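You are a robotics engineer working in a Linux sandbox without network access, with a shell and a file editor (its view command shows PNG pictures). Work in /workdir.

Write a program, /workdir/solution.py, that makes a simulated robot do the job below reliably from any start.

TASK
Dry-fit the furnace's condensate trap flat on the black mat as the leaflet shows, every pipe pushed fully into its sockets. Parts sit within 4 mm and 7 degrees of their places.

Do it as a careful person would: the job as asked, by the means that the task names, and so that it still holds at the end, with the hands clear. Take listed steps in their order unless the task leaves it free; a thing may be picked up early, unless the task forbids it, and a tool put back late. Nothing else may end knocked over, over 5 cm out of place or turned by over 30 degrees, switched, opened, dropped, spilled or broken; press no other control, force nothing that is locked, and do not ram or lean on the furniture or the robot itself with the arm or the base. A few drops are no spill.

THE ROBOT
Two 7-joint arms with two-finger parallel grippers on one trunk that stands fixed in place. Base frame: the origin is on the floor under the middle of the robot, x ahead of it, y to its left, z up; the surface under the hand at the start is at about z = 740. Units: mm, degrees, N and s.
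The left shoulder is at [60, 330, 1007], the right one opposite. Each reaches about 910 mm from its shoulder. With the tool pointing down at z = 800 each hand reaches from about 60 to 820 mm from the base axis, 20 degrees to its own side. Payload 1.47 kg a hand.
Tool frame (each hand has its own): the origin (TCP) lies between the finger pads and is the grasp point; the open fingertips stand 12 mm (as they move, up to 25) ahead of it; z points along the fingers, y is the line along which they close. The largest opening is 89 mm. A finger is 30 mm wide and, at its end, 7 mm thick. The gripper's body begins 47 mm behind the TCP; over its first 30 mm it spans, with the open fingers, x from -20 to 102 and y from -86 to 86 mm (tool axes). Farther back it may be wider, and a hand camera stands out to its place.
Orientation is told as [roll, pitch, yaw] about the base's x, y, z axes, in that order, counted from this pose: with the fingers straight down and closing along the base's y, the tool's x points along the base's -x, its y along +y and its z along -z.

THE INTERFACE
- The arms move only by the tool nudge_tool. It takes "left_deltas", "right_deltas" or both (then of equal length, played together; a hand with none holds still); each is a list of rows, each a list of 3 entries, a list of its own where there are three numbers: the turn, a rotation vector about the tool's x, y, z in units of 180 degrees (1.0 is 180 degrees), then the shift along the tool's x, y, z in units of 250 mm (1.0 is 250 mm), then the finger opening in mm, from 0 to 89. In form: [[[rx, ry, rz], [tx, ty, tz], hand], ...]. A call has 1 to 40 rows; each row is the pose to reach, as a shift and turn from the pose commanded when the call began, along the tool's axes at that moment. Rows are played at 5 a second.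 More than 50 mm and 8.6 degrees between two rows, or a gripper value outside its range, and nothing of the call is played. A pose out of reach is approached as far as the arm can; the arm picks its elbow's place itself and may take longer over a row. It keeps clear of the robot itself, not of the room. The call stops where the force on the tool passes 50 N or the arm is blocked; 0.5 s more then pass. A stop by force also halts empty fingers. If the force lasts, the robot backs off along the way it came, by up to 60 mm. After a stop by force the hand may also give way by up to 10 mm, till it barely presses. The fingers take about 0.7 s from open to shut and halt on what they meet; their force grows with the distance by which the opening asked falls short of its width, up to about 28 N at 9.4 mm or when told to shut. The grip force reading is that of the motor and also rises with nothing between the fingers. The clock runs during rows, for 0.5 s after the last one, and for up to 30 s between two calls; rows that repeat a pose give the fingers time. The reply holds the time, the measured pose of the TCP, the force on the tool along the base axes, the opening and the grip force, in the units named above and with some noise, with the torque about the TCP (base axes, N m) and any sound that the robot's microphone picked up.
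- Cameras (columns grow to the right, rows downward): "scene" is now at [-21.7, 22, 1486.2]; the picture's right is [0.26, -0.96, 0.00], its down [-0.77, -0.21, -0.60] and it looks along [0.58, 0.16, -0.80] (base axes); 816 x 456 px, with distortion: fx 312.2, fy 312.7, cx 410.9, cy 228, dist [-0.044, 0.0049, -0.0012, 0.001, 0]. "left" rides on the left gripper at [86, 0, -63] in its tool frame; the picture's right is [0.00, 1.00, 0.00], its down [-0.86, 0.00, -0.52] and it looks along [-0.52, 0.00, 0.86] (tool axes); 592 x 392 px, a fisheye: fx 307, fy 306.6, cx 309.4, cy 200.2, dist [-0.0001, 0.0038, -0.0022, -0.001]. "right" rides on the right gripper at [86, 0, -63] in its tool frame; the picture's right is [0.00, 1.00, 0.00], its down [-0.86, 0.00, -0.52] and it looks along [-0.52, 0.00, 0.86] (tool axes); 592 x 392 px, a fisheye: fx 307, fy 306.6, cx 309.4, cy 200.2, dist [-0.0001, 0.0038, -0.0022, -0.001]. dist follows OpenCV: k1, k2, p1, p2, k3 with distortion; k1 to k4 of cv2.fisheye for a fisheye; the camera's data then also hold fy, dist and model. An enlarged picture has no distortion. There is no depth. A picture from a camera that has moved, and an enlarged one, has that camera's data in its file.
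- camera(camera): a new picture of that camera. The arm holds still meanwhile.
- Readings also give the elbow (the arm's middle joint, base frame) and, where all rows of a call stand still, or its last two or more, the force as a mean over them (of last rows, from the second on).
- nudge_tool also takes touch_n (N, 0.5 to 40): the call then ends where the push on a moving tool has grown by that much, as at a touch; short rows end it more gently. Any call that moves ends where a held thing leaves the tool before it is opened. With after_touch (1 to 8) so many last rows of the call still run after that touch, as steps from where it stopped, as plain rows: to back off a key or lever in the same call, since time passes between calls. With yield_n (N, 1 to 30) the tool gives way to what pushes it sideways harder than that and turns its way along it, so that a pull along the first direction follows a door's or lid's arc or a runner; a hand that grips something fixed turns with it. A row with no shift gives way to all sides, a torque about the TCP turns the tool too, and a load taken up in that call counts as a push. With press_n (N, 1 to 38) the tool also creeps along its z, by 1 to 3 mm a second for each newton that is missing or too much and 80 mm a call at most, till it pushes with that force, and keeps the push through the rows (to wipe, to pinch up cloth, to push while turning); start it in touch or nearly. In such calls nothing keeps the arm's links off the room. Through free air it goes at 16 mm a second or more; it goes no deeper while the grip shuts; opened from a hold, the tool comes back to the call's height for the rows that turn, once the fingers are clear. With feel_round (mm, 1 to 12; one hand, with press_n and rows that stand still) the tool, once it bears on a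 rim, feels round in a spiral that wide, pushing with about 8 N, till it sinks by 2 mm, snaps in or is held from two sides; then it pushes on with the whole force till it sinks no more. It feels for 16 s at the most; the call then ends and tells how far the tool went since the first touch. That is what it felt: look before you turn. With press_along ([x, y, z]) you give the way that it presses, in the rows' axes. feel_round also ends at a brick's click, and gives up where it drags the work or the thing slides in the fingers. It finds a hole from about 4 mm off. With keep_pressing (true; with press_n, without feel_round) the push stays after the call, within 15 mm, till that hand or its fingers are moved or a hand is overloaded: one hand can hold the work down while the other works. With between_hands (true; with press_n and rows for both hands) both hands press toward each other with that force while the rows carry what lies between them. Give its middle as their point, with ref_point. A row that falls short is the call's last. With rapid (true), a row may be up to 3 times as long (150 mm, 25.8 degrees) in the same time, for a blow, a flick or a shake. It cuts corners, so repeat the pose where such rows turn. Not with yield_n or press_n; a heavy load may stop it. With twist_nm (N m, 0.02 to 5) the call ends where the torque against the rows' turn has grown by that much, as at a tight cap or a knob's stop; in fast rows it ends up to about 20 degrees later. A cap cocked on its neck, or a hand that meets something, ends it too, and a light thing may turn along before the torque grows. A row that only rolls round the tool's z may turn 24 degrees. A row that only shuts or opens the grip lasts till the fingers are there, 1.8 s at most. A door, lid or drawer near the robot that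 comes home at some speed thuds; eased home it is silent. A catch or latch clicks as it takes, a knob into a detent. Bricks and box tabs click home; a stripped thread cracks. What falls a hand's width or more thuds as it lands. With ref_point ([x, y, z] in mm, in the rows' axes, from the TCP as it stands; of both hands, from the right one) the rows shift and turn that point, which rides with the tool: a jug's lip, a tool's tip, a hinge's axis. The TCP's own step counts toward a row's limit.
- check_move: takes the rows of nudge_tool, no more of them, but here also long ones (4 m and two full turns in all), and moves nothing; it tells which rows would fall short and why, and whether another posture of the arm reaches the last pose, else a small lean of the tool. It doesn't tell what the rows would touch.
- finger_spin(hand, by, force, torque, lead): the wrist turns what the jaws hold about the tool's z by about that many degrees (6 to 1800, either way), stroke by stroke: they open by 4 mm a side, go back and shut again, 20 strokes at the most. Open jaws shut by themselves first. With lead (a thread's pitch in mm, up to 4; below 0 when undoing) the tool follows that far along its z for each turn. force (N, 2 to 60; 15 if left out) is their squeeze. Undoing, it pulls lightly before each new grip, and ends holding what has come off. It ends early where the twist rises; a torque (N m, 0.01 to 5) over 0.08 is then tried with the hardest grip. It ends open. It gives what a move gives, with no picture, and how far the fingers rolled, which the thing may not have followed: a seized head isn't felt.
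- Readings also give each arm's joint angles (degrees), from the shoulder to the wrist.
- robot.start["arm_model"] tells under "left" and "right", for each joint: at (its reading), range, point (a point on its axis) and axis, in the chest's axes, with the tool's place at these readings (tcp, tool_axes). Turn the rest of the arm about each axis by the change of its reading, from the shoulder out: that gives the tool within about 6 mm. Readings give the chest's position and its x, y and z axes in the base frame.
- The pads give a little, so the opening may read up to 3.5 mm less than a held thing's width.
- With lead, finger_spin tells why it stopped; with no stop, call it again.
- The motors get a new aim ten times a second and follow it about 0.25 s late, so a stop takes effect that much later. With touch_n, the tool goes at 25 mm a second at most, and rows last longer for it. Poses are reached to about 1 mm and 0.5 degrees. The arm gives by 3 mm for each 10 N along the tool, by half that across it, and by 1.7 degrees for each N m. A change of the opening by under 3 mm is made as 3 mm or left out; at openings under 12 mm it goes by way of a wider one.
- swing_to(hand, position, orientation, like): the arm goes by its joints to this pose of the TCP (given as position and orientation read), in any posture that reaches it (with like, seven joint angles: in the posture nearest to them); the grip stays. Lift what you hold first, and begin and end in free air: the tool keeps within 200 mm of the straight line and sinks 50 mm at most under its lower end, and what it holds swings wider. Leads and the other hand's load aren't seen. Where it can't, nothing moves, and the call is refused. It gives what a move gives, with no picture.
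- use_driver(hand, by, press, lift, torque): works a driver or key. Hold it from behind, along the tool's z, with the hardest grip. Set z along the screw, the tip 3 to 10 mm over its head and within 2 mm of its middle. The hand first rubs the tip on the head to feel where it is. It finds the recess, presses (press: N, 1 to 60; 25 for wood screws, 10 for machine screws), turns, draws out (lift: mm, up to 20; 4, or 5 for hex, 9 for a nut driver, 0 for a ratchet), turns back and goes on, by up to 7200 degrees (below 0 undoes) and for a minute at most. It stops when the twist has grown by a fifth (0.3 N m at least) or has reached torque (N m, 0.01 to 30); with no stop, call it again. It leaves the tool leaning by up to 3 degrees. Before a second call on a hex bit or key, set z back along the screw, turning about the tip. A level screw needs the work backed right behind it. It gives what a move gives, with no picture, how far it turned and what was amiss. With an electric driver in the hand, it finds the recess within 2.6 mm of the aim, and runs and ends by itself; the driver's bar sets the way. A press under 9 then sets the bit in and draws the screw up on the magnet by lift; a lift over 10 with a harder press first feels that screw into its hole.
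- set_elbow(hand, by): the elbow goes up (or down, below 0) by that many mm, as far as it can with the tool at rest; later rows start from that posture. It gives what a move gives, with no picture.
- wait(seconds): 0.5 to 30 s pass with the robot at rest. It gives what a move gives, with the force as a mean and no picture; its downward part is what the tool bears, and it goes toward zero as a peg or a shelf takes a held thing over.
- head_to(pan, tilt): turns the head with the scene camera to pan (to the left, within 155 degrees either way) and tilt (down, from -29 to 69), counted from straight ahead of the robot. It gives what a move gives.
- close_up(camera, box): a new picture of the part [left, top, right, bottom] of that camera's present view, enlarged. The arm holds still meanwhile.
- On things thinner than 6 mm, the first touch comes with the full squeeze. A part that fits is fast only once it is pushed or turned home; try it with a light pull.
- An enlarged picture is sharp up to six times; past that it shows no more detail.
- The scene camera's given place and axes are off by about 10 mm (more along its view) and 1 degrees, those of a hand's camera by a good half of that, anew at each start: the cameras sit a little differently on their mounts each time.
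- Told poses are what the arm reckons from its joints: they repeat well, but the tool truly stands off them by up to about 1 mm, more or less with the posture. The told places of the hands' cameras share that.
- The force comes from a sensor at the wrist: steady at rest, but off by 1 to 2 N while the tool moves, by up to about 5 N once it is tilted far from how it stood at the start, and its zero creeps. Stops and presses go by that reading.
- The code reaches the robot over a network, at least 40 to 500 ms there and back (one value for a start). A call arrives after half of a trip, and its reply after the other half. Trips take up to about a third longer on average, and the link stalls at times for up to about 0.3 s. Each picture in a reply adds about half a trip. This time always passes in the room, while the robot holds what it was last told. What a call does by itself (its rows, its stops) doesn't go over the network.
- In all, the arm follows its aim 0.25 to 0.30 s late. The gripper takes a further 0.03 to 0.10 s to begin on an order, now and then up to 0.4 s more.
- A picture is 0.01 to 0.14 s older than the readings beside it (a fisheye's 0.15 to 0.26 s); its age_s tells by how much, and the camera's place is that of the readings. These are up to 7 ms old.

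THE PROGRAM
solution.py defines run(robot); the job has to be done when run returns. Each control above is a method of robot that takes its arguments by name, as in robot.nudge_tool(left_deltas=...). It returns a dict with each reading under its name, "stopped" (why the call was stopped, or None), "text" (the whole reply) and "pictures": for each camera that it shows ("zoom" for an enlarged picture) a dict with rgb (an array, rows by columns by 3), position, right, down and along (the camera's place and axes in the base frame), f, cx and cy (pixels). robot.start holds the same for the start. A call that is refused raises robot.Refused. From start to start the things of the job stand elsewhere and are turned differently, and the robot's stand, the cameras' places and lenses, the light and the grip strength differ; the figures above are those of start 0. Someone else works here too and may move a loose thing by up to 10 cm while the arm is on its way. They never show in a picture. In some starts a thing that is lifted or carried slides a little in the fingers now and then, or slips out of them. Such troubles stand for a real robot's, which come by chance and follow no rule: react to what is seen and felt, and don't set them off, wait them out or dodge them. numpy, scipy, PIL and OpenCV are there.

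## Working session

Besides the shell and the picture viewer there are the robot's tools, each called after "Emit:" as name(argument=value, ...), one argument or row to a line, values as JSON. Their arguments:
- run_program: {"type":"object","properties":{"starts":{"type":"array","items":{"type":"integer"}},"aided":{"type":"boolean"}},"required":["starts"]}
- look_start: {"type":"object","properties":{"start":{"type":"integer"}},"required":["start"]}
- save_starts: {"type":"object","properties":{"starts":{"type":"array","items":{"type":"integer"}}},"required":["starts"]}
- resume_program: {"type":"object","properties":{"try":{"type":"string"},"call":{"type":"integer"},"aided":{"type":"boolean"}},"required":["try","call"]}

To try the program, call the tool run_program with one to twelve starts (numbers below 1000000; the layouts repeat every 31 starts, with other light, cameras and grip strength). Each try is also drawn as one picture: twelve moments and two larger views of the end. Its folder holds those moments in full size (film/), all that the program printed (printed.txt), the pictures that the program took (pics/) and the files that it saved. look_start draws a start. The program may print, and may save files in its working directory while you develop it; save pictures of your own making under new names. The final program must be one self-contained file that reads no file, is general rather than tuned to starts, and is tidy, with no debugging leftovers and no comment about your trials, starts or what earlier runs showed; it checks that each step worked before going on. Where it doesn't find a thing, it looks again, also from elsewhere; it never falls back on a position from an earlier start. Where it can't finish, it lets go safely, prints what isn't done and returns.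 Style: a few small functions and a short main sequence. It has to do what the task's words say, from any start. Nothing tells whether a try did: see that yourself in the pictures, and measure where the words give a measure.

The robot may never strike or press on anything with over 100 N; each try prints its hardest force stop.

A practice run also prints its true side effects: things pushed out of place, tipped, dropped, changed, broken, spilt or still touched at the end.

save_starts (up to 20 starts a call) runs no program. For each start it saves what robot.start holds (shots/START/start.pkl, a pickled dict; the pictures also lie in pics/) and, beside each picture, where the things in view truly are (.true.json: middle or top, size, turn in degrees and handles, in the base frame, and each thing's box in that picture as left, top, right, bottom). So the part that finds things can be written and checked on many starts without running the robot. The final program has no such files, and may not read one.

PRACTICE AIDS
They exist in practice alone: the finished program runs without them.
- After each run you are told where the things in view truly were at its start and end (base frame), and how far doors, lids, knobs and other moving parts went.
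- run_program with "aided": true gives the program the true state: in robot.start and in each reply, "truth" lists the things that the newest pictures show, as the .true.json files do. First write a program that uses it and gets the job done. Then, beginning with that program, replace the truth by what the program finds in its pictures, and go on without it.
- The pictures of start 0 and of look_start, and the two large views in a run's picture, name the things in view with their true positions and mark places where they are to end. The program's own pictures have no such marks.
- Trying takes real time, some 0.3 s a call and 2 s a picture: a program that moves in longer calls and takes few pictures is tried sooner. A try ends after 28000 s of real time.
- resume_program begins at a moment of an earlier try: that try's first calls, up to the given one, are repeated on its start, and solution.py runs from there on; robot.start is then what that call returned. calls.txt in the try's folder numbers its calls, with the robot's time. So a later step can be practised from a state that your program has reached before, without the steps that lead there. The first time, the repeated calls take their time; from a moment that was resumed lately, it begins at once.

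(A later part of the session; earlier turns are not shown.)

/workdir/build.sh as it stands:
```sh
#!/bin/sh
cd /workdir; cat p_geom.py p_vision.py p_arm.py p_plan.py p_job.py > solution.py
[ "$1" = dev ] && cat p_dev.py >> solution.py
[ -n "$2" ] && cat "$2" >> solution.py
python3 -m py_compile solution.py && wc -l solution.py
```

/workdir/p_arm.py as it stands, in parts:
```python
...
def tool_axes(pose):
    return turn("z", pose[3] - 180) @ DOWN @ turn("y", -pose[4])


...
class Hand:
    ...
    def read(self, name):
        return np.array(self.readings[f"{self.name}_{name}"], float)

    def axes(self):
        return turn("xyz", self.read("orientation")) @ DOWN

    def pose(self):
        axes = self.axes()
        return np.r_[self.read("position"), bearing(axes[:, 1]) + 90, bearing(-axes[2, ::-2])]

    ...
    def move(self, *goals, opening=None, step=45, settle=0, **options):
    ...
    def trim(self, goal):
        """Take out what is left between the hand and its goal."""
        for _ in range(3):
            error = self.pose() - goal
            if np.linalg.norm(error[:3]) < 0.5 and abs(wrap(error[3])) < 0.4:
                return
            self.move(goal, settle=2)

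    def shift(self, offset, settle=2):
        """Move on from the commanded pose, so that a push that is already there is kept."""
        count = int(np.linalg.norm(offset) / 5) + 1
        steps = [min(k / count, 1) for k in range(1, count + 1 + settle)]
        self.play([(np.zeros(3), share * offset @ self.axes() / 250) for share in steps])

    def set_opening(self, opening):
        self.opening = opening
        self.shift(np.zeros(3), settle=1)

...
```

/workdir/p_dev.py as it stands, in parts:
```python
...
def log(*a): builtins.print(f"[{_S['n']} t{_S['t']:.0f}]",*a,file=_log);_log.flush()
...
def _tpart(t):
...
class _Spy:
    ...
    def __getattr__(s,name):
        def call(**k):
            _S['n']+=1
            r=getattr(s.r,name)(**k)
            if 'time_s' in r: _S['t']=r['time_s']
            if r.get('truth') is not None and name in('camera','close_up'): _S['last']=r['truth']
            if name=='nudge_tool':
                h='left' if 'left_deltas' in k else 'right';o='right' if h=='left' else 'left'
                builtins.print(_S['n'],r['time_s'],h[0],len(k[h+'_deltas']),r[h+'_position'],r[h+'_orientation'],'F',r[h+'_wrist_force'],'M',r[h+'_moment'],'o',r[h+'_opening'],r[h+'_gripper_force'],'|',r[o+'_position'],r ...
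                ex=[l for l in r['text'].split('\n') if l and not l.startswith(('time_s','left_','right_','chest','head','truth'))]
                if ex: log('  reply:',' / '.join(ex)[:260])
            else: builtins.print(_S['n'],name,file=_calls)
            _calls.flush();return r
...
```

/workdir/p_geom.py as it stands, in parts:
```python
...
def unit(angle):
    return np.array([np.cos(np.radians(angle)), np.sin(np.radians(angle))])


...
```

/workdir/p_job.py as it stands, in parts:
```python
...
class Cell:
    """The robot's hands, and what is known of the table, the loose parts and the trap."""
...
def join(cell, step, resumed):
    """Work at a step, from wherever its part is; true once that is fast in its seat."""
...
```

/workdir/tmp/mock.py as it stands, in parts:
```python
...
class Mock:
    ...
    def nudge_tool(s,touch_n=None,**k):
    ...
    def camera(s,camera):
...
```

```bash
cd /workdir; for r in 007 008; do echo == $r; grep -n "def run" -A60 runs/${r}_start2/solution.py | cut -c1-220; cut -c1-170 runs/${r}_start2/log.txt | tail -75; done
```

```text
== 007
110:def run(robot):
111-    g=Rig(robot); G=(380,0)
112-    F=lambda: np.array(g.r['left_wrist_force'])
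113-    d=lambda: g.T('left')[1,3]-g.T('right')[1,3]
114-    home=g.T('left').copy(); both(g,'home')
115-    def pull():
116-        mx=0
117-        for k in range(14):
118-            g.rel('left',[(0,1.5,0),(0,3,0),(0,3,0)]);mx=min(mx,F()[1])
119-            if d()>d0+6: break
120-        return mx
121-    for f in (2,5,8,12,16,22):
122-        g.rel('left',[(0,-k,0) for k in range(2,30,2)],touch_n=2);d0=d();both(g,'touch')
123-        while F()[1]<f: g.rel('left',[(0,-1,0),(0,-2,0),(0,-2,0)])
124-        both(g,f'push {f}');d0=d()
125-        print('   pull',pull(),d()-d0)
126-    g.move('left',home,fine=1)
127-    for dx,dz in ((2,0),(3,0),(4,0),(-3,0),(0,2),(0,3),(0,-2)):
128-        g.move('left',sh(home,(dx,0,dz-1)),fine=1);both(g,f'off {dx} {dz}')
129-        g.rel('left',[(0,-k,0) for k in range(2,44,2)],touch_n=8);both(g,'     end')
130-        pull_=g.rel('left',[(0,k,0) for k in range(4,50,4)])
131-    print(short(g.pic('left')['truth'],G,90))
132-    g.save()
home L [380.6, 70.6, 774.8] [-0.3, 0.0, -0.3] R [379.8, -78.2, 769.5] [0.3, 0.7, -0.5] d 148.9 ['3.27 times; it has an f, cx and cy of its own']
touch L [379.9, 55.9, 773.8] [-1.1, -0.4, -0.8] R [379.9, -78.0, 770.0] [0.9, 1.0, 0.1] d 134.0 ["stopped in row 10 (left hand): the force on the tool changed by as much 
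push 2 L [380.4, 45.4, 774.0] [-1.1, 3.3, -1.2] R [380.4, -79.4, 770.1] [1.2, -2.5, 0.4] d 124.9 
   pull -0.5 6.099999999999994
touch L [379.8, 46.4, 774.2] [-0.6, 0.6, -0.8] R [379.9, -78.5, 769.7] [0.6, 0.2, -0.1] d 125.0 ["stopped in row 6 (left hand): the force on the tool changed by as much a
push 5 L [380.5, 43.5, 773.7] [-1.1, 5.8, -1.0] R [380.5, -81.4, 769.5] [1.1, -4.7, 0.1] d 125.0 
   pull -0.3 8.900000000000006
touch L [380.3, 45.7, 774.4] [-0.8, 0.8, -1.4] R [380.2, -79.5, 770.0] [0.6, 0.3, 0.7] d 125.3 ["stopped in row 7 (left hand): the force on the tool changed by as much as
push 8 L [380.7, 41.7, 773.7] [-1.0, 8.4, -0.6] R [380.7, -83.3, 769.3] [1.0, -6.9, 0.2] d 125.1 
   pull -0.6 7.400000000000006
touch L [380.1, 45.1, 773.9] [-0.4, 0.9, -1.7] R [380.2, -80.0, 769.8] [0.3, 0.3, 0.5] d 125.2 ["stopped in row 6 (left hand): the force on the tool changed by as much as
push 12 L [381.1, 39.2, 773.8] [-1.4, 13.1, 0.9] R [380.9, -85.3, 769.2] [0.8, -10.5, 1.0] d 124.6 
   pull -0.7 7.199999999999989
touch L [380.2, 44.7, 774.7] [-0.5, 0.4, -1.5] R [380.3, -80.3, 769.9] [0.6, 0.3, 0.5] d 125.1 ["stopped in row 6 (left hand): the force on the tool changed by as much as
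push 16 L [381.3, 37.1, 773.7] [-1.1, 17.0, 1.3] R [381.0, -87.7, 769.3] [0.7, -14.3, 1.0] d 124.9 
   pull -0.4 7.800000000000011
touch L [380.4, 47.7, 774.9] [0.1, -0.1, -1.1] R [380.6, -80.7, 770.3] [0.0, 1.0, 0.2] d 128.5 ["stopped in row 5 (left hand): the force on the tool changed by as much as
push 22 L [381.2, 34.3, 773.8] [-0.9, 22.9, 2.5] R [381.0, -90.4, 769.0] [0.3, -19.0, 1.9] d 124.8 
   pull -0.3 7.999999999999986
off 2 0 L [382.5, 71.3, 773.3] [-0.5, -0.1, -0.3] R [380.5, -80.4, 770.1] [0.3, 0.9, -0.7] d 151.7 
     end L [381.8, 40.6, 773.4] [-1.2, 0.6, -0.5] R [380.8, -84.0, 769.0] [0.9, 0.4, 0.2] d 124.7 ["stopped in row 19 (left hand): the force on the tool changed by as muc
off 3 0 L [383.8, 70.8, 773.3] [-0.2, 0.2, -0.4] R [380.9, -84.1, 769.0] [0.3, 1.0, -0.1] d 155.0 
     end L [382.8, 39.9, 773.0] [-1.3, 0.7, -0.6] R [381.2, -84.5, 769.0] [1.7, 0.2, -0.3] d 124.5 ["stopped in row 17 (left hand): the force on the tool changed by as mu
off 4 0 L [385.3, 70.5, 774.3] [0.0, 0.2, -0.6] R [381.2, -84.4, 769.0] [0.2, 0.7, -0.3] d 155.0 
     end L [385.6, 55.7, 774.0] [-0.1, 1.1, -0.3] R [381.6, -87.8, 768.9] [-0.1, -0.3, 0.1] d 143.6 ["stopped in row 11 (left hand): the force on the tool changed by as m
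off -3 0 L [377.8, 70.8, 773.8] [-0.1, 0.3, -0.3] R [381.6, -87.6, 768.9] [0.3, 1.0, -0.4] d 158.5 
     end L [378.0, 54.2, 773.3] [-0.1, 0.2, -0.5] R [381.8, -89.8, 769.1] [-0.3, -0.1, 1.9] d 144.1 ["stopped in row 12 (left hand): the force on the tool changed by as m
off 0 2 L [380.5, 70.3, 775.6] [-0.3, 0.2, -0.4] R [381.9, -89.5, 769.1] [0.3, 1.2, -0.3] d 159.9 
     end L [380.9, 51.8, 775.5] [0.0, 0.5, -0.6] R [382.2, -92.1, 769.1] [0.5, -0.1, 0.3] d 144.0 ["stopped in row 13 (left hand): the force on the tool changed by as muc
off 0 3 L [380.9, 70.8, 777.3] [-0.2, 0.5, -0.6] R [382.1, -92.1, 769.1] [0.4, 0.7, -0.1] d 163.1 
     end L [380.9, 49.2, 776.7] [0.1, 0.8, -0.4] R [382.4, -94.7, 768.9] [0.4, 0.1, -0.4] d 144.1 ["stopped in row 14 (left hand): the force on the tool changed by as muc
off 0 -2 L [380.0, 70.4, 771.5] [0.0, -0.1, -0.5] R [382.3, -94.5, 768.9] [0.5, 0.8, -0.2] d 164.9 
     end L [380.8, 47.2, 771.3] [0.0, 0.6, -0.6] R [382.2, -96.8, 769.0] [0.4, 0.6, -0.4] d 144.0 ["stopped in row 16 (left hand): the force on the tool changed by as muc
grey trap te [393.0, -59.0, 757.0] y-1.0 t0
== 008
110:def run(robot):
111-    g=Rig(robot); G=(380,0)
112-    F=lambda: np.array(g.r['left_wrist_force'])
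113-    d=lambda: g.T('left')[1,3]-g.T('right')[1,3]
114-    def press(f,n=10):
115-        R=g.T('left')[:3,:3]
116-        g.rel('left',[(0,0,0)]*n,press_n=f,press_along=(R.T@[0,-1,0]).tolist())
117-    g.rel('left',[(0,-k,0) for k in range(2,24,2)])
118-    for f in (20,23,25,27,29,31,34,38):
119-        press(f,15);both(g,f'press {f}');d0=d();mx=0
120-        for k in range(24):
121-            g.rel('left',[(0,1.5,0),(0,3,0),(0,3,0)] if F()[1]<8 else [(0,3,0),(0,6,0),(0,6,0)]);mx=min(mx,F()[1])
122-            if d()>d0+3 or mx<-3: break
123-        print('   pull',mx,d()-d0)
124-        if mx<-3: break
125-    g.rel('left',[(0,-3,0)]*2);both(g,'relaxed')
126-    print(short(g.pic('left')['truth'],G,90))
127-    # lift both, let go with the right: does the joint carry the tee?
128-    g.grip('right',50);g.rel('right',[(0,-10,20),(0,-20,50),(0,-40,80)])
129-    print(short(g.pic('left')['truth'],G,90))
130-    g.rel('left',[(0,0,20),(0,0,40),(0,0,40)]);g.show('left');print(short(g.pic('left')['truth'],G,90))
131-    g.r=robot.wait(seconds=3);print(short(g.pic('right')['truth'],G,90))
132-    g.save()
press 20 L [381.2, 38.0, 773.3] [-1.5, 20.2, 3.2] R [381.4, -86.6, 769.2] [2.1, -15.3, 1.7] d 124.7 
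   pull -0.4 5.599999999999994
press 23 L [381.4, 37.5, 773.5] [-2.8, 22.2, 4.4] R [381.3, -87.1, 769.2] [1.3, -16.6, 2.9] d 124.7 
   pull -0.2 3.700000000000017
press 25 L [381.9, 36.7, 773.4] [-2.9, 24.3, 6.4] R [381.4, -87.7, 769.1] [1.7, -17.4, 2.8] d 124.5 
   pull -0.4 4.799999999999983
press 27 L [381.8, 35.4, 773.2] [-3.3, 26.2, 7.9] R [381.2, -89.0, 768.9] [2.1, -19.5, 2.0] d 124.5 
   pull -0.3 5.799999999999983
press 29 L [381.9, 35.5, 773.3] [-2.5, 28.3, 8.2] R [381.7, -88.5, 769.2] [1.7, -20.0, 3.0] d 124.1 
   pull -0.1 5.300000000000011
press 31 L [382.1, 35.0, 773.0] [-3.5, 30.1, 9.5] R [381.3, -89.3, 768.9] [1.6, -21.1, 3.6] d 124.4 
   pull -0.1 5.700000000000003
press 34 L [382.3, 33.4, 772.3] [-2.9, 34.1, 9.5] R [381.6, -90.2, 769.0] [1.9, -23.0, 4.2] d 123.6 
   pull -5.5 0.9000000000000057
relaxed L [380.2, 47.7, 772.8] [-1.1, -2.6, -1.4] R [380.1, -77.0, 769.6] [1.1, 3.6, 0.2] d 124.7 
grey trap te [390.0, -39.0, 758.0] y0.0 t0; long drain p [380.0, 44.0, 756.0] y0.0 t92
grey trap te [390.0, -39.0, 757.0] y-1.0 t1; long drain p [380.0, 44.0, 756.0] y0.0 t92
 t149.3 l p[380.9  48.5 813. ] h90.1 l15.2 r0.0 F[-0.5, 0.3, -0.9] M[-0.02, -0.09, 0.01] o26.0 g27.6 
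grey trap te [390.0, -39.0, 797.0] y-1.0 t1; long drain p [381.0, 44.0, 796.0] y0.0 t92
grey trap te [390.0, -39.0, 797.0] y-1.0 t1; long drain p [381.0, 44.0, 796.0] y0.0 t92
```

```bash
cd /workdir; python3 - <<'E'
import re
s=open('p_dev.py').read()
s=s.replace("if l and not l.startswith(('time_s','left_','right_','chest','head','truth'))]","if l and 'joints allow' not in l and not l.startswith(('time_s','left_','right_','chest','head','truth'))]")
s=s.replace("'|',r[o+'_position'],r[o+'_wrist_force'],'q'","'|',r[o+'_position'],r[o+'_orientation'],r[o+'_wrist_force'],'q'")
open('p_dev.py','w').write(s)
E
cat > tmp/xlib.py <<'E'

# ---- experiment helpers
def tr(robot,tag,names=('grey','long'),cam='scene'):
    r=robot.camera(camera=cam)
    out=[]
    for t in r.get('truth') or []:
        if any(n in t['name'] for n in names):
            p=_tpart(t); out.append(f"{p.kind} {p.pose} z{t['centre'][2]} t{t['tilt']}")
    log(tag,' ; '.join(out))
def both(robot,hands,goals_delta,rows=3,**k):
    """goals_delta: per hand (shift in base, rotvec in base deg) from the commanded pose"""
    a={}
    for h,(sh,rv) in zip(hands,goals_delta):
        ax=h.axes()
        a[h.name+'_deltas']=[[list(map(float,min((i+1)/max(rows-2,1),1)*np.array(rv)@ax/180)),list(map(float,min((i+1)/max(rows-2,1),1)*np.array(sh)@ax/250)),float(h.opening)] for i in range(rows)]
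    hands[0].readings.update(robot.nudge_tool(**a,**k))
def st(hands,tag):
    log(tag,' | '.join(f"{h.name[0]} {h.read('position')} {h.read('orientation')} F{h.read('wrist_force')} o{h.read('opening')}" for h in hands))
def press2(robot,pusher,holder,way,target,verbose=True):
    hands=[pusher,holder];way=np.r_[way,0]
    p0=[h.read('position') for h in hands];a0=[h.axes() for h in hands];f0=[h.read('wrist_force') for h in hands]
    tot=[np.zeros(6),np.zeros(6)];force=0
    for it in range(16):
        d=[]
        gap=np.clip((target+1-force)/1.8,0.3,7)
        mid=np.mean([(h.read('position')-p)@way for h,p in zip(hands,p0)])
        for i,(h,sg) in enumerate(zip(hands,(1,-1))):
            e=p0[i]-h.read('position');e-=(e@way)*way
            rv=Rotation.from_matrix(a0[i]@h.axes().T).as_rotvec(degrees=True)
            sh=0.9*e+way*(sg*gap-0.5*(holder.read('position')-p0[1])@way)
            d.append((sh,0.8*rv));tot[i]+=np.r_[sh,0.8*rv]
        both(robot,hands,d,rows=4)
        F=[h.read('wrist_force')-f for h,f in zip(hands,f0)]
        force=min(-F[0]@way,F[1]@way)
        if verbose: st(hands,f'  p{it} {force:.1f}')
        if force>=target: break
    st(hands,f' top {force:.1f}')
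    both(robot,hands,[(-t[:3],-t[3:]) for t in tot],rows=8)
    st(hands,' off')
E
cat tmp/xlib.py - > tmp/e1.py <<'E'
def _run(robot):
    c=Cell(robot);L,R=c.hands;L.opening=14;R.opening=14
    way=unit(0)
    tr(robot,'start')
    for f in (15,22,28,32,36):
        st(c.hands,'before')
        press2(robot,R,L,way,f,verbose=f in(22,36))
        tr(robot,f'pressed {f}')
        R.shift(np.array([-8.,0,0]));tr(robot,'pulled')
        R.shift(np.array([8.,0,0]))
E
./build.sh dev tmp/e1.py
```

```text
1260 solution.py
```

Emit:
resume_program(
  try="012_start4",
  call=91,
  aided=true,
)

```text
start 4: the program ran to its end; ended at 318 s after 67 calls; force stops 0; side effects: ct drop is still touched; picture: runs/013_start4/film.png
truly, at the start (base frame, mm): grey trap tee middle [737.0, -203.0, 757.0], turned 149.0 degrees; long drain pipe middle [412.0, 459.0, 753.0], turned -93.0 degrees; trap elbow middle [694.0, -33.0, 757.0], turned -100.0 degrees; short drain pipe middle [574.0, 338.0, 753.0], turned -97.0 degrees; trap elbow middle [525.0, -138.0, 757.0], turned 97.0 degrees; medium drain pipe middle [492.0, 402.0, 753.0], turned -103.0 degrees; white trap tee middle [593.0, 101.0, 757.0], turned 74.0 degrees; medium drain pipe middle [571.0, 263.0, 753.0], turned -63.0 degrees; short drain pipe middle [610.0, 394.0, 753.0], turned -108.0 degrees; hose barb middle [442.0, -297.0, 757.0], turned -108.0 degrees; short drain pipe middle [708.0, 481.0, 753.0], turned -108.0 degrees; cleanout cap middle [612.0, -159.0, 757.0], turned -89.0 degrees; short drain pipe middle [662.0, 311.0, 753.0], turned 12.0 degrees; threaded adapter middle [522.0, -209.0, 757.0], turned -118.0 degrees
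truly, at the end (base frame, mm): grey trap tee middle [537.0, 58.0, 757.0], turned 85.0 degrees; long drain pipe middle [413.0, 56.0, 755.0], turned -88.0 degrees; trap elbow middle [694.0, -33.0, 757.0], turned -100.0 degrees; short drain pipe middle [574.0, 338.0, 753.0], turned -97.0 degrees; trap elbow middle [525.0, -138.0, 757.0], turned 97.0 degrees; medium drain pipe middle [492.0, 402.0, 753.0], turned -103.0 degrees; white trap tee middle [658.0, 210.0, 757.0], turned 74.0 degrees; medium drain pipe middle [571.0, 263.0, 753.0], turned -63.0 degrees; short drain pipe middle [610.0, 394.0, 753.0], turned -108.0 degrees; hose barb middle [442.0, -297.0, 757.0], turned -108.0 degrees; short drain pipe middle [708.0, 481.0, 753.0], turned -108.0 degrees; cleanout cap middle [612.0, -159.0, 757.0], turned -89.0 degrees; short drain pipe middle [662.0, 311.0, 753.0], turned 12.0 degrees; threaded adapter middle [522.0, -209.0, 757.0], turned -118.0 degrees; leaflet middle [885.0, 118.0, 873.0], turned -78.0 degrees
```

```bash
cd /workdir; cut -c1-230 runs/013_start4/log.txt
```

```text
[1 t0] start grey tee [567.   44.3  90. ] z757.0 t0 ; long pipe [485.  44.   0.] z756.0 t90
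[1 t0] before l [618.   44.7 767.5] [ -0.2   0.2 179.8] F[ 3.2 -0.5 -0.6] o13.9 | r [470.   44.8 772.4] [ 0.  -8.  -0.1] F[-3.2 -0.2  0.4] o26.1
[4 t236]  top 15.4 r [470.3  45.6 771.7] [ 0.2 -7.5 -0.1] F[-19.1   0.    3.4] o26.1 | l [617.9  45.2 768.7] [ -0.3   0.6 179.8] F[18.6  0.5 -1.8] o13.5
[5 t238]  off r [470.4  44.9 771.7] [-0.3 -7.7 -0.1] F[-2.4  0.2 -0.8] o26.1 | l [618.2  44.2 768.1] [  0.    0.2 179.8] F[ 2.6 -0.3  0.3] o13.9
[6 t238] pressed 15 grey tee [567.   44.3  90. ] z757.0 t0 ; long pipe [485.  44.   0.] z756.0 t89
[8 t240] pulled grey tee [561.8  43.3  89. ] z757.0 t1 ; long pipe [478.  44.   0.] z756.0 t89
[9 t241] before l [618.1  44.5 767.4] [ -0.1   0.2 179.8] F[2.6 0.  0.2] o13.9 | r [469.9  45.3 772.1] [-0.4 -7.7 -0.1] F[-2.6 -0.1 -0.6] o26.1
[10 t242]   p0 11.0 r [469.9  47.7 771.4] [-0.5 -7.7  0.3] F[-13.6  -0.2   1.9] o26.1 | l [617.6  47.7 768.4] [  -0.1    1.  -179.7] F[13.6 -0.1 -2.4] o13.9
[11 t244]   p1 19.5 r [470.2  46.8 770.8] [-0.2 -7.1  0.3] F[-22.1  -0.6   3.4] o26.1 | l [617.3  47.2 769.4] [  -0.3    1.4 -179.8] F[23.1  0.2 -2.8] o13.9
[12 t245]   p2 22.1 r [470.2  46.  770.7] [-0.5 -6.8  0.1] F[-25.7  -0.6   3.3] o26.1 | l [617.4  45.9 769.2] [   0.2    0.7 -179.9] F[24.7  1.2 -1.4] o13.9
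[12 t245]  top 22.1 r [470.2  46.  770.7] [-0.5 -6.8  0.1] F[-25.7  -0.6   3.3] o26.1 | l [617.4  45.9 769.2] [   0.2    0.7 -179.9] F[24.7  1.2 -1.4] o13.9
[13 t248]  off r [470.3  44.8 770.9] [-0.3 -7.5 -0.2] F[-2.4 -0.3 -1.9] o26.1 | l [617.8  44.  767.7] [ -0.3   0.1 179.9] F[2.5 0.1 1. ] o13.9
[14 t248] pressed 22 grey tee [567.   44.3  90. ] z758.0 t0 ; long pipe [484.  44.   0.] z756.0 t88
[16 t249] pulled grey tee [560.2  44.3  91. ] z757.0 t2 ; long pipe [478.  44.   0.] z756.0 t88
[17 t251] before l [617.6  43.8 767. ] [ -0.3   0.1 180. ] F[ 2.6 -0.3  1. ] o13.9 | r [470.   44.5 771.5] [-0.3 -7.6 -0.1] F[-2.6 -0.1 -1.6] o26.1
[33 t274]  top 27.0 r [502.8  44.5 772.2] [-0.2 -7.6 -0.1] F[-29.6   0.   -2. ] o26.1 | l [615.   43.9 766.9] [  -0.4   -0.1 -180. ] F[29.6 -0.3  1.5] o13.9
[34 t276]  off r [471.3  44.8 771.8] [-0.1 -8.  -0.1] F[ 0.3 -0.1 -0.7] o26.1 | l [616.1  43.6 766.2] [ -0.1   0.  180. ] F[-0.2 -0.1  0. ] o13.5
[35 t276] pressed 28 grey tee [539.5  43.3  87. ] z757.0 t0 ; long pipe [451.  44.   0.] z757.0 t90
[37 t278] pulled grey tee [538.5  43.3  87. ] z757.0 t0 ; long pipe [443.  44.   0.] z757.0 t90
[38 t279] before l [616.1  43.6 766.3] [ -0.1   0.  180. ] F[-0.2 -0.2 -0.1] o13.5 | r [471.3  44.8 771.5] [-0.2 -8.1 -0.1] F[ 0.4  0.  -0.4] o26.1
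[46 t291]  top 32.8 r [509.7  45.9 770.1] [-0.1 -7.6 -0.1] F[-32.7   0.5   1.2] o26.1 | l [614.1  44.2 766.8] [ -0.1   0.2 179.9] F[32.6 -0.6 -1.9] o13.9
[47 t294]  off r [471.7  45.8 769.7] [-0.4 -8.  -0.3] F[ 0.2  0.1 -0.1] o26.1 | l [616.1  43.8 765.2] [ -0.1  -0.2 179.8] F[-0.2 -0.4  0. ] o13.5
[48 t294] pressed 32 grey tee [526.7  44.3  88. ] z757.0 t1 ; long pipe [443.  46.   0.] z756.0 t89
[50 t295] pulled grey tee [526.7  44.3  88. ] z757.0 t0 ; long pipe [435.  46.   0.] z755.0 t89
[51 t297] before l [616.3  43.8 765.3] [ -0.1  -0.2 179.8] F[-0.1 -0.4  0.1] o13.5 | r [471.4  45.7 769.3] [-0.4 -8.  -0.3] F[0.1 0.4 0.1] o26.1
[52 t298]   p0 -0.1 r [479.   45.9 769.1] [-0.5 -7.9 -0.3] F[ 0.2  0.3 -0.5] o26.1 | l [609.1  43.6 765.7] [ -0.1  -0.2 179.8] F[-0.2 -0.2  0.2] o13.5
[53 t300]   p1 -0.1 r [489.5  45.6 769. ] [-0.5 -7.9 -0.3] F[ 0.  -0.1 -0.5] o26.1 | l [606.   43.5 765.4] [ -0.1  -0.2 179.8] F[-0.2 -0.2  0. ] o13.5
[54 t301]   p2 2.5 r [500.7  45.9 769.3] [ 0.  -7.7 -0.3] F[-2.8  0.  -0.5] o26.1 | l [605.2  44.1 765.2] [ -0.1   0.1 179.8] F[2.4 0.8 1.7] o13.5
[55 t302]   p3 12.7 r [505.5  48.5 769.4] [-0.5 -7.4  0.1] F[-14.5  -1.8   3.1] o26.1 | l [609.5  47.3 766.7] [  -0.2    0.8 -179.8] F[12.6  0.9 -0.3] o13.5
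[56 t304]   p4 23.9 r [508.4  49.1 769.5] [-0.5 -7.5  0.3] F[-26.2  -2.3   7.1] o26.1 | l [612.7  47.9 766.6] [  -0.1    0.9 -179.7] F[23.8  2.2 -1.4] o13.5
[57 t305]   reply: stops so far: 1 / stopped in row 3 (left hand): the arm was blocked (arm near the other arm); the commanded pose is now the measured one
[57 t305]   p5 1.0 r [508.4  49.1 769.5] [-0.5 -7.5  0.3] F[-1.1 -0.1 -0.1] o26.1 | l [612.8  47.9 766.7] [  -0.2    1.1 -179.7] F[ 0.9 -0.2  0.4] o13.5
[58 t306]   reply: stops so far: 1
[58 t306]   p6 10.7 r [509.1  49.  769.3] [-0.5 -7.3  0.2] F[-12.8  -0.8   4.1] o26.1 | l [613.2  47.9 766.8] [  -0.2    0.7 -179.8] F[10.6  1.  -1.2] o13.9
[59 t308]   reply: stops so far: 1
[59 t308]   p7 21.4 r [510.1  48.9 769.4] [-0.6 -7.2  0.2] F[-25.4  -2.2   8.6] o26.1 | l [614.3  47.6 766.6] [  -0.2    0.7 -179.6] F[21.3  2.7 -2.6] o13.9
[60 t310]   reply: stops so far: 1
[60 t310]   p8 35.1 r [510.4  48.9 769.3] [-0.7 -7.2  0.2] F[-36.1  -2.4  12.7] o26.1 | l [614.4  47.5 766.9] [  -0.3    0.7 -179.5] F[35.   3.8 -1.8] o13.9
[61 t311]   reply: stops so far: 1
[61 t311]   p9 35.8 r [510.6  48.6 769.2] [-0.1 -7.3 -0.4] F[-38.3   0.2  12.5] o26.1 | l [614.6  45.8 766.3] [ -0.5   0.2 179.7] F[35.7  5.8 -0.7] o13.9
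[62 t312]   reply: stops so far: 1
[62 t312]   p10 36.8 r [511.2  46.7 768.8] [-0.3 -7.9 -0.2] F[-38.3   1.3  10.6] o26.1 | l [615.5  44.2 765.8] [ -0.1  -0.2 179.8] F[36.7  5.5 -0.9] o13.9
[62 t312]  top 36.8 r [511.2  46.7 768.8] [-0.3 -7.9 -0.2] F[-38.3   1.3  10.6] o26.1 | l [615.5  44.2 765.8] [ -0.1  -0.2 179.8] F[36.7  5.5 -0.9] o13.9
[63 t315]   reply: stops so far: 1
[63 t315]  off r [448.8  55.8 767.4] [-0.3 -6.3  1. ] F[ 2.9 -1.1  3.7] o26.1 | l [635.9  53.9 768.4] [  -0.2    2.6 -179. ] F[-0.3 -0.1  0.1] o13.5
[64 t315] pressed 36 grey tee [536.2  48.3  85. ] z757.0 t0 ; long pipe [419.  55.   1.] z754.0 t90
[65 t316]   reply: stops so far: 1
[66 t316] pulled grey tee [536.2  48.3  85. ] z757.0 t0 ; long pipe [411.  56.   1.] z754.0 t90
[67 t318]   reply: stops so far: 1
[67 t318] END
```

```bash
cd /workdir; cat >> tmp/xlib.py <<'E'
def pulltest(robot,P,H,way,gp,gh,wp=26,wh=33,limit=4):
    """both hands grip (poses gp, gh), pull until 4 N or 8 mm, then go back"""
    p0,h0=P.pose(),H.pose()
    P.set_opening(wp+14);H.set_opening(wh+14)
    P.move(gp,step=20,settle=1);H.move(gh,step=20,settle=1)
    P.set_opening(wp-12);H.set_opening(wh-12)
    d=lambda:(H.read('position')-P.read('position'))[:2]@way
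    d0=d();f0=P.read('wrist_force');n=0;mx=0
    while d()-d0<5 and mx<limit and n<12:
        P.shift(-2.5*np.r_[way,0]);n+=1;mx=max(mx,(P.read('wrist_force')-f0)[:2]@way)
    log('   PULL force %.1f opened %.1f'%(mx,d()-d0))
    P.shift(2.5*n*np.r_[way,0])
    P.set_opening(wp+14);H.set_opening(wh+14)
    P.move(p0,step=20,settle=1);H.move(h0,step=20,settle=1)
    P.set_opening(14);H.set_opening(14);P.trim(p0);H.trim(h0)
    return mx>=limit
E
cat tmp/xlib.py - > tmp/e1.py <<'E'
def _run(robot):
    c=Cell(robot);L,R=c.hands;L.opening=14;R.opening=14
    way=unit(0)
    tr(robot,'start')
    for f in (20,26,31,35,39,43,46):
        st(c.hands,'before')
        press2(robot,R,L,way,f,verbose=f in(20,43))
        tr(robot,f'pressed {f}')
        if pulltest(robot,R,L,way,np.array([440,44.3,768,180,0.]),np.array([600,44.3,767.5,0,0.])): break
    tr(robot,'end')
E
./build.sh dev tmp/e1.py
```

```text
1276 solution.py
```

Emit:
resume_program(
  try="012_start4",
  call=94,
  aided=true,
)

```text
start 4: the program ran to its end; ended at 464 s after 174 calls; force stops 2, the hardest at 51 N; side effects: none; picture: runs/014_start4/film.png
truly, at the start (base frame, mm): grey trap tee middle [737.0, -203.0, 757.0], turned 149.0 degrees; long drain pipe middle [412.0, 459.0, 753.0], turned -93.0 degrees; trap elbow middle [694.0, -33.0, 757.0], turned -100.0 degrees; short drain pipe middle [574.0, 338.0, 753.0], turned -97.0 degrees; trap elbow middle [525.0, -138.0, 757.0], turned 97.0 degrees; medium drain pipe middle [492.0, 402.0, 753.0], turned -103.0 degrees; white trap tee middle [593.0, 101.0, 757.0], turned 74.0 degrees; medium drain pipe middle [571.0, 263.0, 753.0], turned -63.0 degrees; short drain pipe middle [610.0, 394.0, 753.0], turned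 -108.0 degrees; hose barb middle [442.0, -297.0, 757.0], turned -108.0 degrees; short drain pipe middle [708.0, 481.0, 753.0], turned -108.0 degrees; cleanout cap middle [612.0, -159.0, 757.0], turned -89.0 degrees; short drain pipe middle [662.0, 311.0, 753.0], turned 12.0 degrees; threaded adapter middle [522.0, -209.0, 757.0], turned -118.0 degrees
truly, at the end (base frame, mm): grey trap tee middle [569.0, 53.0, 757.0], turned 90.0 degrees; long drain pipe middle [485.0, 44.0, 755.0], turned -91.0 degrees; trap elbow middle [694.0, -33.0, 757.0], turned -100.0 degrees; short drain pipe middle [574.0, 338.0, 753.0], turned -97.0 degrees; trap elbow middle [525.0, -138.0, 757.0], turned 97.0 degrees; medium drain pipe middle [492.0, 402.0, 753.0], turned -103.0 degrees; white trap tee middle [658.0, 210.0, 757.0], turned 74.0 degrees; medium drain pipe middle [571.0, 263.0, 753.0], turned -63.0 degrees; short drain pipe middle [610.0, 394.0, 753.0], turned -108.0 degrees; hose barb middle [442.0, -297.0, 757.0], turned -108.0 degrees; short drain pipe middle [708.0, 481.0, 753.0], turned -108.0 degrees; cleanout cap middle [612.0, -159.0, 757.0], turned -89.0 degrees; short drain pipe middle [662.0, 311.0, 753.0], turned 12.0 degrees; threaded adapter middle [522.0, -209.0, 757.0], turned -118.0 degrees; leaflet middle [885.0, 118.0, 873.0], turned -78.0 degrees
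```

```bash
cd /workdir; cut -c1-230 runs/014_start4/log.txt
```

```text
[1 t0] start grey tee [565.   44.3  90. ] z757.0 t0 ; long pipe [483.  44.   0.] z755.0 t88
[1 t0] before l [616.4  44.  767.4] [ -0.2   0.1 179.7] F[-0.2 -0.2  0.1] o13.5 | r [398.   44.8 767.3] [ 0.   0.4 -0.1] F[0.1 0.1 0.3] o13.9
[2 t238]   p0 8.3 r [401.1  45.5 767.2] [-0.2  0.7  0.2] F[-8.3 -1.5  3.2] o13.5 | l [613.6  44.8 769.2] [  -0.1    0.8 -179.9] F[ 8.1 -0.6  0. ] o13.5
[3 t239]   p1 17.0 r [401.8  46.5 766.9] [-0.5  0.8  0.2] F[-20.3  -2.8   8.1] o13.5 | l [614.1  46.  769.8] [  -0.1    1.  -179.6] F[16.8 -0.6  0.1] o13.9
[4 t240]   p2 18.7 r [402.1  46.3 766.7] [0.2 0.4 0.3] F[-22.8  -0.1   6.7] o13.9 | l [614.4  45.7 768.8] [  -0.2    0.6 -180. ] F[18.5 -0.2  0.8] o13.9
[5 t242]   p3 21.6 r [403.3  45.6 766.9] [0.1 0.5 0.4] F[-24.7   0.2   5.2] o13.9 | l [616.   45.2 768.4] [ -0.1   0.3 179.8] F[21.4  0.4  0.3] o13.9
[5 t242]  top 21.6 r [403.3  45.6 766.9] [0.1 0.5 0.4] F[-24.7   0.2   5.2] o13.9 | l [616.   45.2 768.4] [ -0.1   0.3 179.8] F[21.4  0.4  0.3] o13.9
[6 t244]  off r [398.5  45.  767.6] [ 0.1  0.4 -0.3] F[0.4 0.  0.3] o13.9 | l [616.2  43.7 766.8] [  0.    0.  179.6] F[-0.1 -0.1  0. ] o13.5
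[7 t244] pressed 20 grey tee [564.   44.3  90. ] z757.0 t0 ; long pipe [481.  44.   0.] z755.0 t88
[16 t256]    PULL force 0.5 opened 8.0
[26 t269] before l [616.2  43.5 766. ] [  0.    0.  179.6] F[-0.2 -0.3  0. ] o13.9 | r [398.3  45.2 767.4] [ 0.   0.4 -0.4] F[0.3 0.2 0. ] o13.5
[31 t276]  top 27.4 r [403.1  46.4 767.2] [ 0.1  0.4 -0.1] F[-32.    2.2   6.9] o13.5 | l [616.   44.4 767. ] [  0.    0.2 179.7] F[27.2 -0.8  1.3] o13.9
[32 t278]  off r [398.3  45.7 767.2] [ 0.1  0.3 -0.4] F[-0.1 -0.3  0.2] o13.5 | l [616.2  42.7 765.2] [ -0.1   0.  179.6] F[-0.2 -0.1  0.4] o13.9
[33 t278] pressed 26 grey tee [564.   44.3  90. ] z757.0 t0 ; long pipe [481.  44.   0.] z755.0 t88
[42 t290]    PULL force 0.5 opened 7.3
[53 t304] before l [616.4  42.9 765.5] [ -0.1   0.  179.6] F[-0.1 -0.2  0.3] o13.9 | r [398.5  45.7 766.7] [ 0.4  0.3 -0.4] F[ 0.2 -0.2 -0.2] o13.5
[59 t313]  top 32.9 r [403.5  45.3 766.2] [ 0.3  0.4 -0.2] F[-34.4   3.8   6.1] o13.9 | l [616.1  43.1 766.5] [ -0.2   0.2 179.8] F[32.8 -0.3  0.4] o13.9
[60 t315]  off r [397.7  46.7 767. ] [ 0.2  0.2 -0.7] F[ 0.3 -0.2  0.3] o13.5 | l [616.2  41.6 765.4] [  0.2  -0.1 179.6] F[-2.4 -0.7  2.6] o13.5
[61 t315] pressed 31 grey tee [563.8  43.3  89. ] z757.0 t0 ; long pipe [482.  44.   0.] z755.0 t88
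[69 t326]    PULL force 0.4 opened 5.3
[82 t342] before l [616.5  41.2 765.9] [ -0.3  -0.2 179.6] F[-0.1 -0.2  0. ] o13.9 | r [397.9  46.9 766.6] [ 0.3  0.6 -0.7] F[ 0.  -0.2  0.1] o13.5
[88 t351]  top 35.8 r [403.7  48.5 766.5] [ 0.5  0.6 -0.5] F[-42.2   3.2  11.6] o13.9 | l [616.5  41.6 766.7] [ -0.7  -0.2 179.7] F[35.7  1.6  0.3] o13.9
[89 t353]  off r [398.3  48.  766.9] [ 0.1  0.4 -0.9] F[0.2 0.  0.1] o13.5 | l [616.   41.1 765.3] [ -0.1   0.  179.5] F[-1.5 -0.9  2. ] o13.9
[90 t353] pressed 35 grey tee [563.8  44.3  89. ] z757.0 t0 ; long pipe [482.  44.   0.] z755.0 t88
[98 t363]    PULL force 0.2 opened 5.3
[110 t378] before l [615.8  41.5 765.3] [ -0.1   0.  179.5] F[ 0.  -0.3  0.1] o13.9 | r [397.9  47.7 767.3] [ 0.1  0.4 -0.9] F[0.2 0.2 0.1] o13.5
[116 t386]  top 39.9 r [402.7  49.9 766.7] [ 0.7  0.3 -0.6] F[-44.5   4.9  12.1] o13.9 | l [615.   42.4 766.5] [ -0.1   0.2 179.4] F[39.9  0.5  0.4] o13.9
[117 t389]  off r [397.9  48.  766.8] [ 0.3  0.4 -1. ] F[ 0.4 -0.3  0.3] o13.5 | l [615.7  40.3 765.4] [  0.1  -0.1 179.4] F[-2.2  0.1  2.6] o13.9
[118 t389] pressed 39 grey tee [564.   43.3  90. ] z757.0 t0 ; long pipe [482.  44.   0.] z755.0 t88
[126 t399]    PULL force 0.0 opened 5.3
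[137 t412] before l [615.8  40.3 765.4] [ -0.1   0.  179.7] F[0.1 0.  0.2] o13.9 | r [398.   47.9 766.5] [-0.1  0.3 -1. ] F[ 0.3  0.1 -0.1] o13.5
[138 t414]   p0 7.0 r [400.6  48.3 766.4] [-0.2  0.6 -0.6] F[-6.7  0.4  1.4] o13.5 | l [613.2  42.  767.5] [   0.     0.7 -179.9] F[ 7.7 -1.1 -0.2] o13.9
[139 t415]   p1 17.4 r [401.   49.6 766.5] [-0.7  0.9 -0.8] F[-18.7  -1.1   5.1] o13.5 | l [613.1  42.3 768. ] [  -0.1    0.9 -180. ] F[17.5 -1.6 -0.7] o13.9
[140 t417]   p2 26.3 r [401.4  49.9 766.3] [ 0.   1.  -0.5] F[-30.9  -1.7   9.9] o13.5 | l [613.8  43.1 767.9] [  -0.1    1.2 -179.8] F[26.4 -1.1  0.3] o13.9
[141 t418]   p3 37.2 r [401.7  50.3 766.2] [-0.1  0.7 -0.4] F[-43.   -2.1  14.1] o13.9 | l [614.   43.3 768. ] [   0.1    1.2 -179.8] F[37.3 -2.  -1.1] o13.9
[142 t419]   reply: stops so far: 1, the hardest at 51 N / stopped in row 3 (right hand): the force on the tool passed its limit at 51 N (the readings are from after the stop); the commanded pose is now the measured one
[142 t419]   p4 0.6 r [401.7  49.8 766.1] [-0.3  0.3 -0.6] F[-0.4 -0.1 -0.2] o13.5 | l [614.8  42.9 768. ] [  -0.1    1.2 -180. ] F[ 0.7 -0.4  0. ] o13.9
[143 t421]   reply: stops so far: 1, the hardest at 51 N
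[143 t421]   p5 10.9 r [402.   50.6 766.5] [-0.5  0.7 -0.1] F[-13.1  -0.5   5. ] o13.5 | l [614.5  43.3 767.7] [   0.1    0.7 -179.7] F[11.   0.1  0.2] o13.9
[144 t422]   reply: stops so far: 1, the hardest at 51 N
[144 t422]   p6 22.1 r [402.3  50.7 766.5] [ 0.   0.6 -0.6] F[-24.3  -0.9   8.5] o13.5 | l [614.3  43.4 768.6] [  -0.3    1.1 -179.8] F[22.2 -0.9 -0.1] o13.9
[145 t424]   reply: stops so far: 1, the hardest at 51 N
[145 t424]   p7 32.2 r [402.5  50.9 766.5] [-0.2  0.7 -0.7] F[-34.7   0.6  12.1] o13.5 | l [614.3  43.5 768.9] [   0.1    1.3 -179.7] F[32.3 -0.1  0.9] o13.9
[146 t425]   reply: stops so far: 1, the hardest at 51 N
[146 t425]   p8 40.4 r [402.5  51.  766.2] [-0.2  1.  -0.4] F[-46.2   1.2  16. ] o13.5 | l [614.5  43.2 768.7] [   0.     1.  -179.8] F[40.5  0.8  1.5] o13.9
[147 t426]   reply: stops so far: 2, the hardest at 51 N / stopped in row 4 (right hand): the force on the tool passed its limit at 51 N (the readings are from after the stop); the commanded pose is now the measured one
[147 t426]   p9 0.5 r [402.   50.1 766.3] [-0.1  0.7 -0.4] F[-0.6  0.  -0.2] o13.5 | l [615.1  41.7 768.4] [ -0.7   0.9 179.7] F[0.6 0.1 0.4] o13.9
[148 t428]   reply: stops so far: 2, the hardest at 51 N
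[148 t428]   p10 11.6 r [402.3  51.3 766.2] [-0.2  0.6 -0.3] F[-12.9  -0.2   4.6] o13.5 | l [614.8  43.  768.8] [   0.1    0.9 -179.8] F[11.7 -0.9  1.5] o13.9
[149 t429]   reply: stops so far: 2, the hardest at 51 N
[149 t429]   p11 21.3 r [402.5  51.3 766.3] [-0.3  0.8 -0.4] F[-22.4   1.8   7.4] o13.5 | l [614.8  42.7 768.7] [  -0.2    0.8 -179.9] F[21.4 -0.3  2.6] o13.9
[150 t430]   reply: stops so far: 2, the hardest at 51 N
[150 t430]   p12 32.1 r [402.6  51.2 766.3] [-0.2  0.9 -0.5] F[-33.6   2.6  10.6] o13.5 | l [614.7  43.  769. ] [  -0.1    0.9 -179.7] F[32.2 -0.6  3.1] o13.9
[151 t432]   reply: stops so far: 2, the hardest at 51 N
[151 t432]   p13 40.2 r [402.6  51.  766.2] [-0.2  0.5 -0.4] F[-43.7   4.6  12.3] o13.5 | l [614.7  43.  769.1] [  -0.1    0.9 -179.8] F[40.3  0.2  4.4] o13.9
[152 t433]   reply: stops so far: 2, the hardest at 51 N
[152 t433]   p14 43.8 r [402.8  50.2 766.1] [-0.1  0.5 -0.5] F[-46.8   7.4  11.8] o13.5 | l [614.9  42.5 768.4] [ -0.1   0.6 180. ] F[43.9  1.1  5.9] o13.9
[152 t433]  top 43.8 r [402.8  50.2 766.1] [-0.1  0.5 -0.5] F[-46.8   7.4  11.8] o13.5 | l [614.9  42.5 768.4] [ -0.1   0.6 180. ] F[43.9  1.1  5.9] o13.9
[153 t436]   reply: stops so far: 2, the hardest at 51 N
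[153 t436]  off r [338.   73.8 767.1] [-0.9  3.1  2.8] F[5.4 0.7 5.6] o13.5 | l [670.9  61.6 785.4] [  -0.1    7.8 -176.8] F[0.  0.  0.1] o13.9
[154 t436] pressed 43 grey tee [564.   46.3  90. ] z757.0 t0 ; long pipe [482.  45.   1.] z755.0 t88
[155 t437]   reply: stops so far: 2, the hardest at 51 N
[156 t439]   reply: stops so far: 2, the hardest at 51 N
[157 t441]   reply: stops so far: 2, the hardest at 51 N
[158 t442]   reply: stops so far: 2, the hardest at 51 N
[159 t444]   reply: stops so far: 2, the hardest at 51 N
[160 t445]   reply: stops so far: 2, the hardest at 51 N
[161 t446]   reply: stops so far: 2, the hardest at 51 N
[162 t448]   reply: stops so far: 2, the hardest at 51 N
[162 t448]    PULL force 6.9 opened 0.1
[163 t449]   reply: stops so far: 2, the hardest at 51 N
[164 t451]   reply: stops so far: 2, the hardest at 51 N
[165 t452]   reply: stops so far: 2, the hardest at 51 N
[166 t454]   reply: stops so far: 2, the hardest at 51 N
[167 t456]   reply: stops so far: 2, the hardest at 51 N
[168 t458]   reply: stops so far: 2, the hardest at 51 N
[169 t459]   reply: stops so far: 2, the hardest at 51 N
[170 t460]   reply: stops so far: 2, the hardest at 51 N
[171 t462]   reply: stops so far: 2, the hardest at 51 N
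[172 t463]   reply: stops so far: 2, the hardest at 51 N
[173 t464]   reply: stops so far: 2, the hardest at 51 N
[174 t464] end grey tee [569.   43.3  90. ] z757.0 t0 ; long pipe [485.  44.  -1.] z755.0 t88
[174 t464] END
```

```bash
cd /workdir; cat >> tmp/xlib.py <<'E'
def press3(robot,pusher,holder,way,target,goals,lift=(3.6,0.3),verbose=True,hold=0):
    """goals: poses of pusher and holder at first touch"""
    hands=[pusher,holder];way=np.r_[way,0]
    for h,g in zip(hands,goals): h.trim(g)
    f0=[h.read('wrist_force') for h in hands]
    tot=[np.zeros(6),np.zeros(6)];force=0;n=0
    for it in range(20):
        d=[]
        gap=np.clip((target+0.5-force)/1.7,0,5)
        for i,(h,sg) in enumerate(zip(hands,(1,-1))):
            e=goals[i][:3]+(0,0,lift[i]*(force>4))-h.read('position');e-=(e@way)*way
            rv=Rotation.from_matrix(tool_axes(goals[i])@h.axes().T).as_rotvec(degrees=True)
            sh=0.9*e+way*(sg*gap-0.5*(holder.read('position')-goals[1][:3])@way)
            d.append((sh,0.8*rv));tot[i]+=np.r_[sh,0.8*rv]
        both(robot,hands,d,rows=4)
        F=[h.read('wrist_force')-f for h,f in zip(hands,f0)]
        force=min(-F[0]@way,F[1]@way)
        if verbose: st(hands,f'  p{it} {force:.1f}')
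        if force>=target-0.7: n+=1
        if n>hold: break
    st(hands,f' top {force:.1f}');tr(robot,'   at top')
    both(robot,hands,[(-t[:3],-t[3:]) for t in tot],rows=8)
E
cat tmp/xlib.py - > tmp/e1.py <<'E'
def _run(robot):
    c=Cell(robot);L,R=c.hands;L.opening=14;R.opening=14
    way=unit(0)
    tr(robot,'start')
    for f in (12,18,24,30,35,40,44):
        press3(robot,R,L,way,f,(np.array([398,44.3,767.5,180,0.]),np.array([616.4,44.3,767.5,0,0.])),verbose=f in(24,40),hold=1)
        tr(robot,f'pressed {f}')
        if pulltest(robot,R,L,way,np.array([440,44.3,768,180,0.]),np.array([600,44.3,767.5,0,0.])): break
    tr(robot,'end')
E
./build.sh dev tmp/e1.py
```

```text
1297 solution.py
```

Emit:
resume_program(
  try="012_start4",
  call=94,
  aided=true,
)

```text
start 4: the program ran to its end; ended at 501 s after 213 calls; force stops 0; side effects: none; picture: runs/015_start4/film.png
truly, at the start (base frame, mm): grey trap tee middle [737.0, -203.0, 757.0], turned 149.0 degrees; long drain pipe middle [412.0, 459.0, 753.0], turned -93.0 degrees; trap elbow middle [694.0, -33.0, 757.0], turned -100.0 degrees; short drain pipe middle [574.0, 338.0, 753.0], turned -97.0 degrees; trap elbow middle [525.0, -138.0, 757.0], turned 97.0 degrees; medium drain pipe middle [492.0, 402.0, 753.0], turned -103.0 degrees; white trap tee middle [593.0, 101.0, 757.0], turned 74.0 degrees; medium drain pipe middle [571.0, 263.0, 753.0], turned -63.0 degrees; short drain pipe middle [610.0, 394.0, 753.0], turned -108.0 degrees; hose barb middle [442.0, -297.0, 757.0], turned -108.0 degrees; short drain pipe middle [708.0, 481.0, 753.0], turned -108.0 degrees; cleanout cap middle [612.0, -159.0, 757.0], turned -89.0 degrees; short drain pipe middle [662.0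, 311.0, 753.0], turned 12.0 degrees; threaded adapter middle [522.0, -209.0, 757.0], turned -118.0 degrees
truly, at the end (base frame, mm): grey trap tee middle [564.0, 54.0, 757.0], turned 91.0 degrees; long drain pipe middle [482.0, 44.0, 755.0], turned -90.0 degrees; trap elbow middle [694.0, -33.0, 757.0], turned -100.0 degrees; short drain pipe middle [574.0, 338.0, 753.0], turned -97.0 degrees; trap elbow middle [525.0, -138.0, 757.0], turned 97.0 degrees; medium drain pipe middle [492.0, 402.0, 753.0], turned -103.0 degrees; white trap tee middle [658.0, 210.0, 757.0], turned 74.0 degrees; medium drain pipe middle [571.0, 263.0, 753.0], turned -63.0 degrees; short drain pipe middle [610.0, 394.0, 753.0], turned -108.0 degrees; hose barb middle [442.0, -297.0, 757.0], turned -108.0 degrees; short drain pipe middle [708.0, 481.0, 753.0], turned -108.0 degrees; cleanout cap middle [612.0, -159.0, 757.0], turned -89.0 degrees; short drain pipe middle [662.0, 311.0, 753.0], turned 12.0 degrees; threaded adapter middle [522.0, -209.0, 757.0], turned -118.0 degrees; leaflet middle [885.0, 118.0, 873.0], turned -78.0 degrees
```

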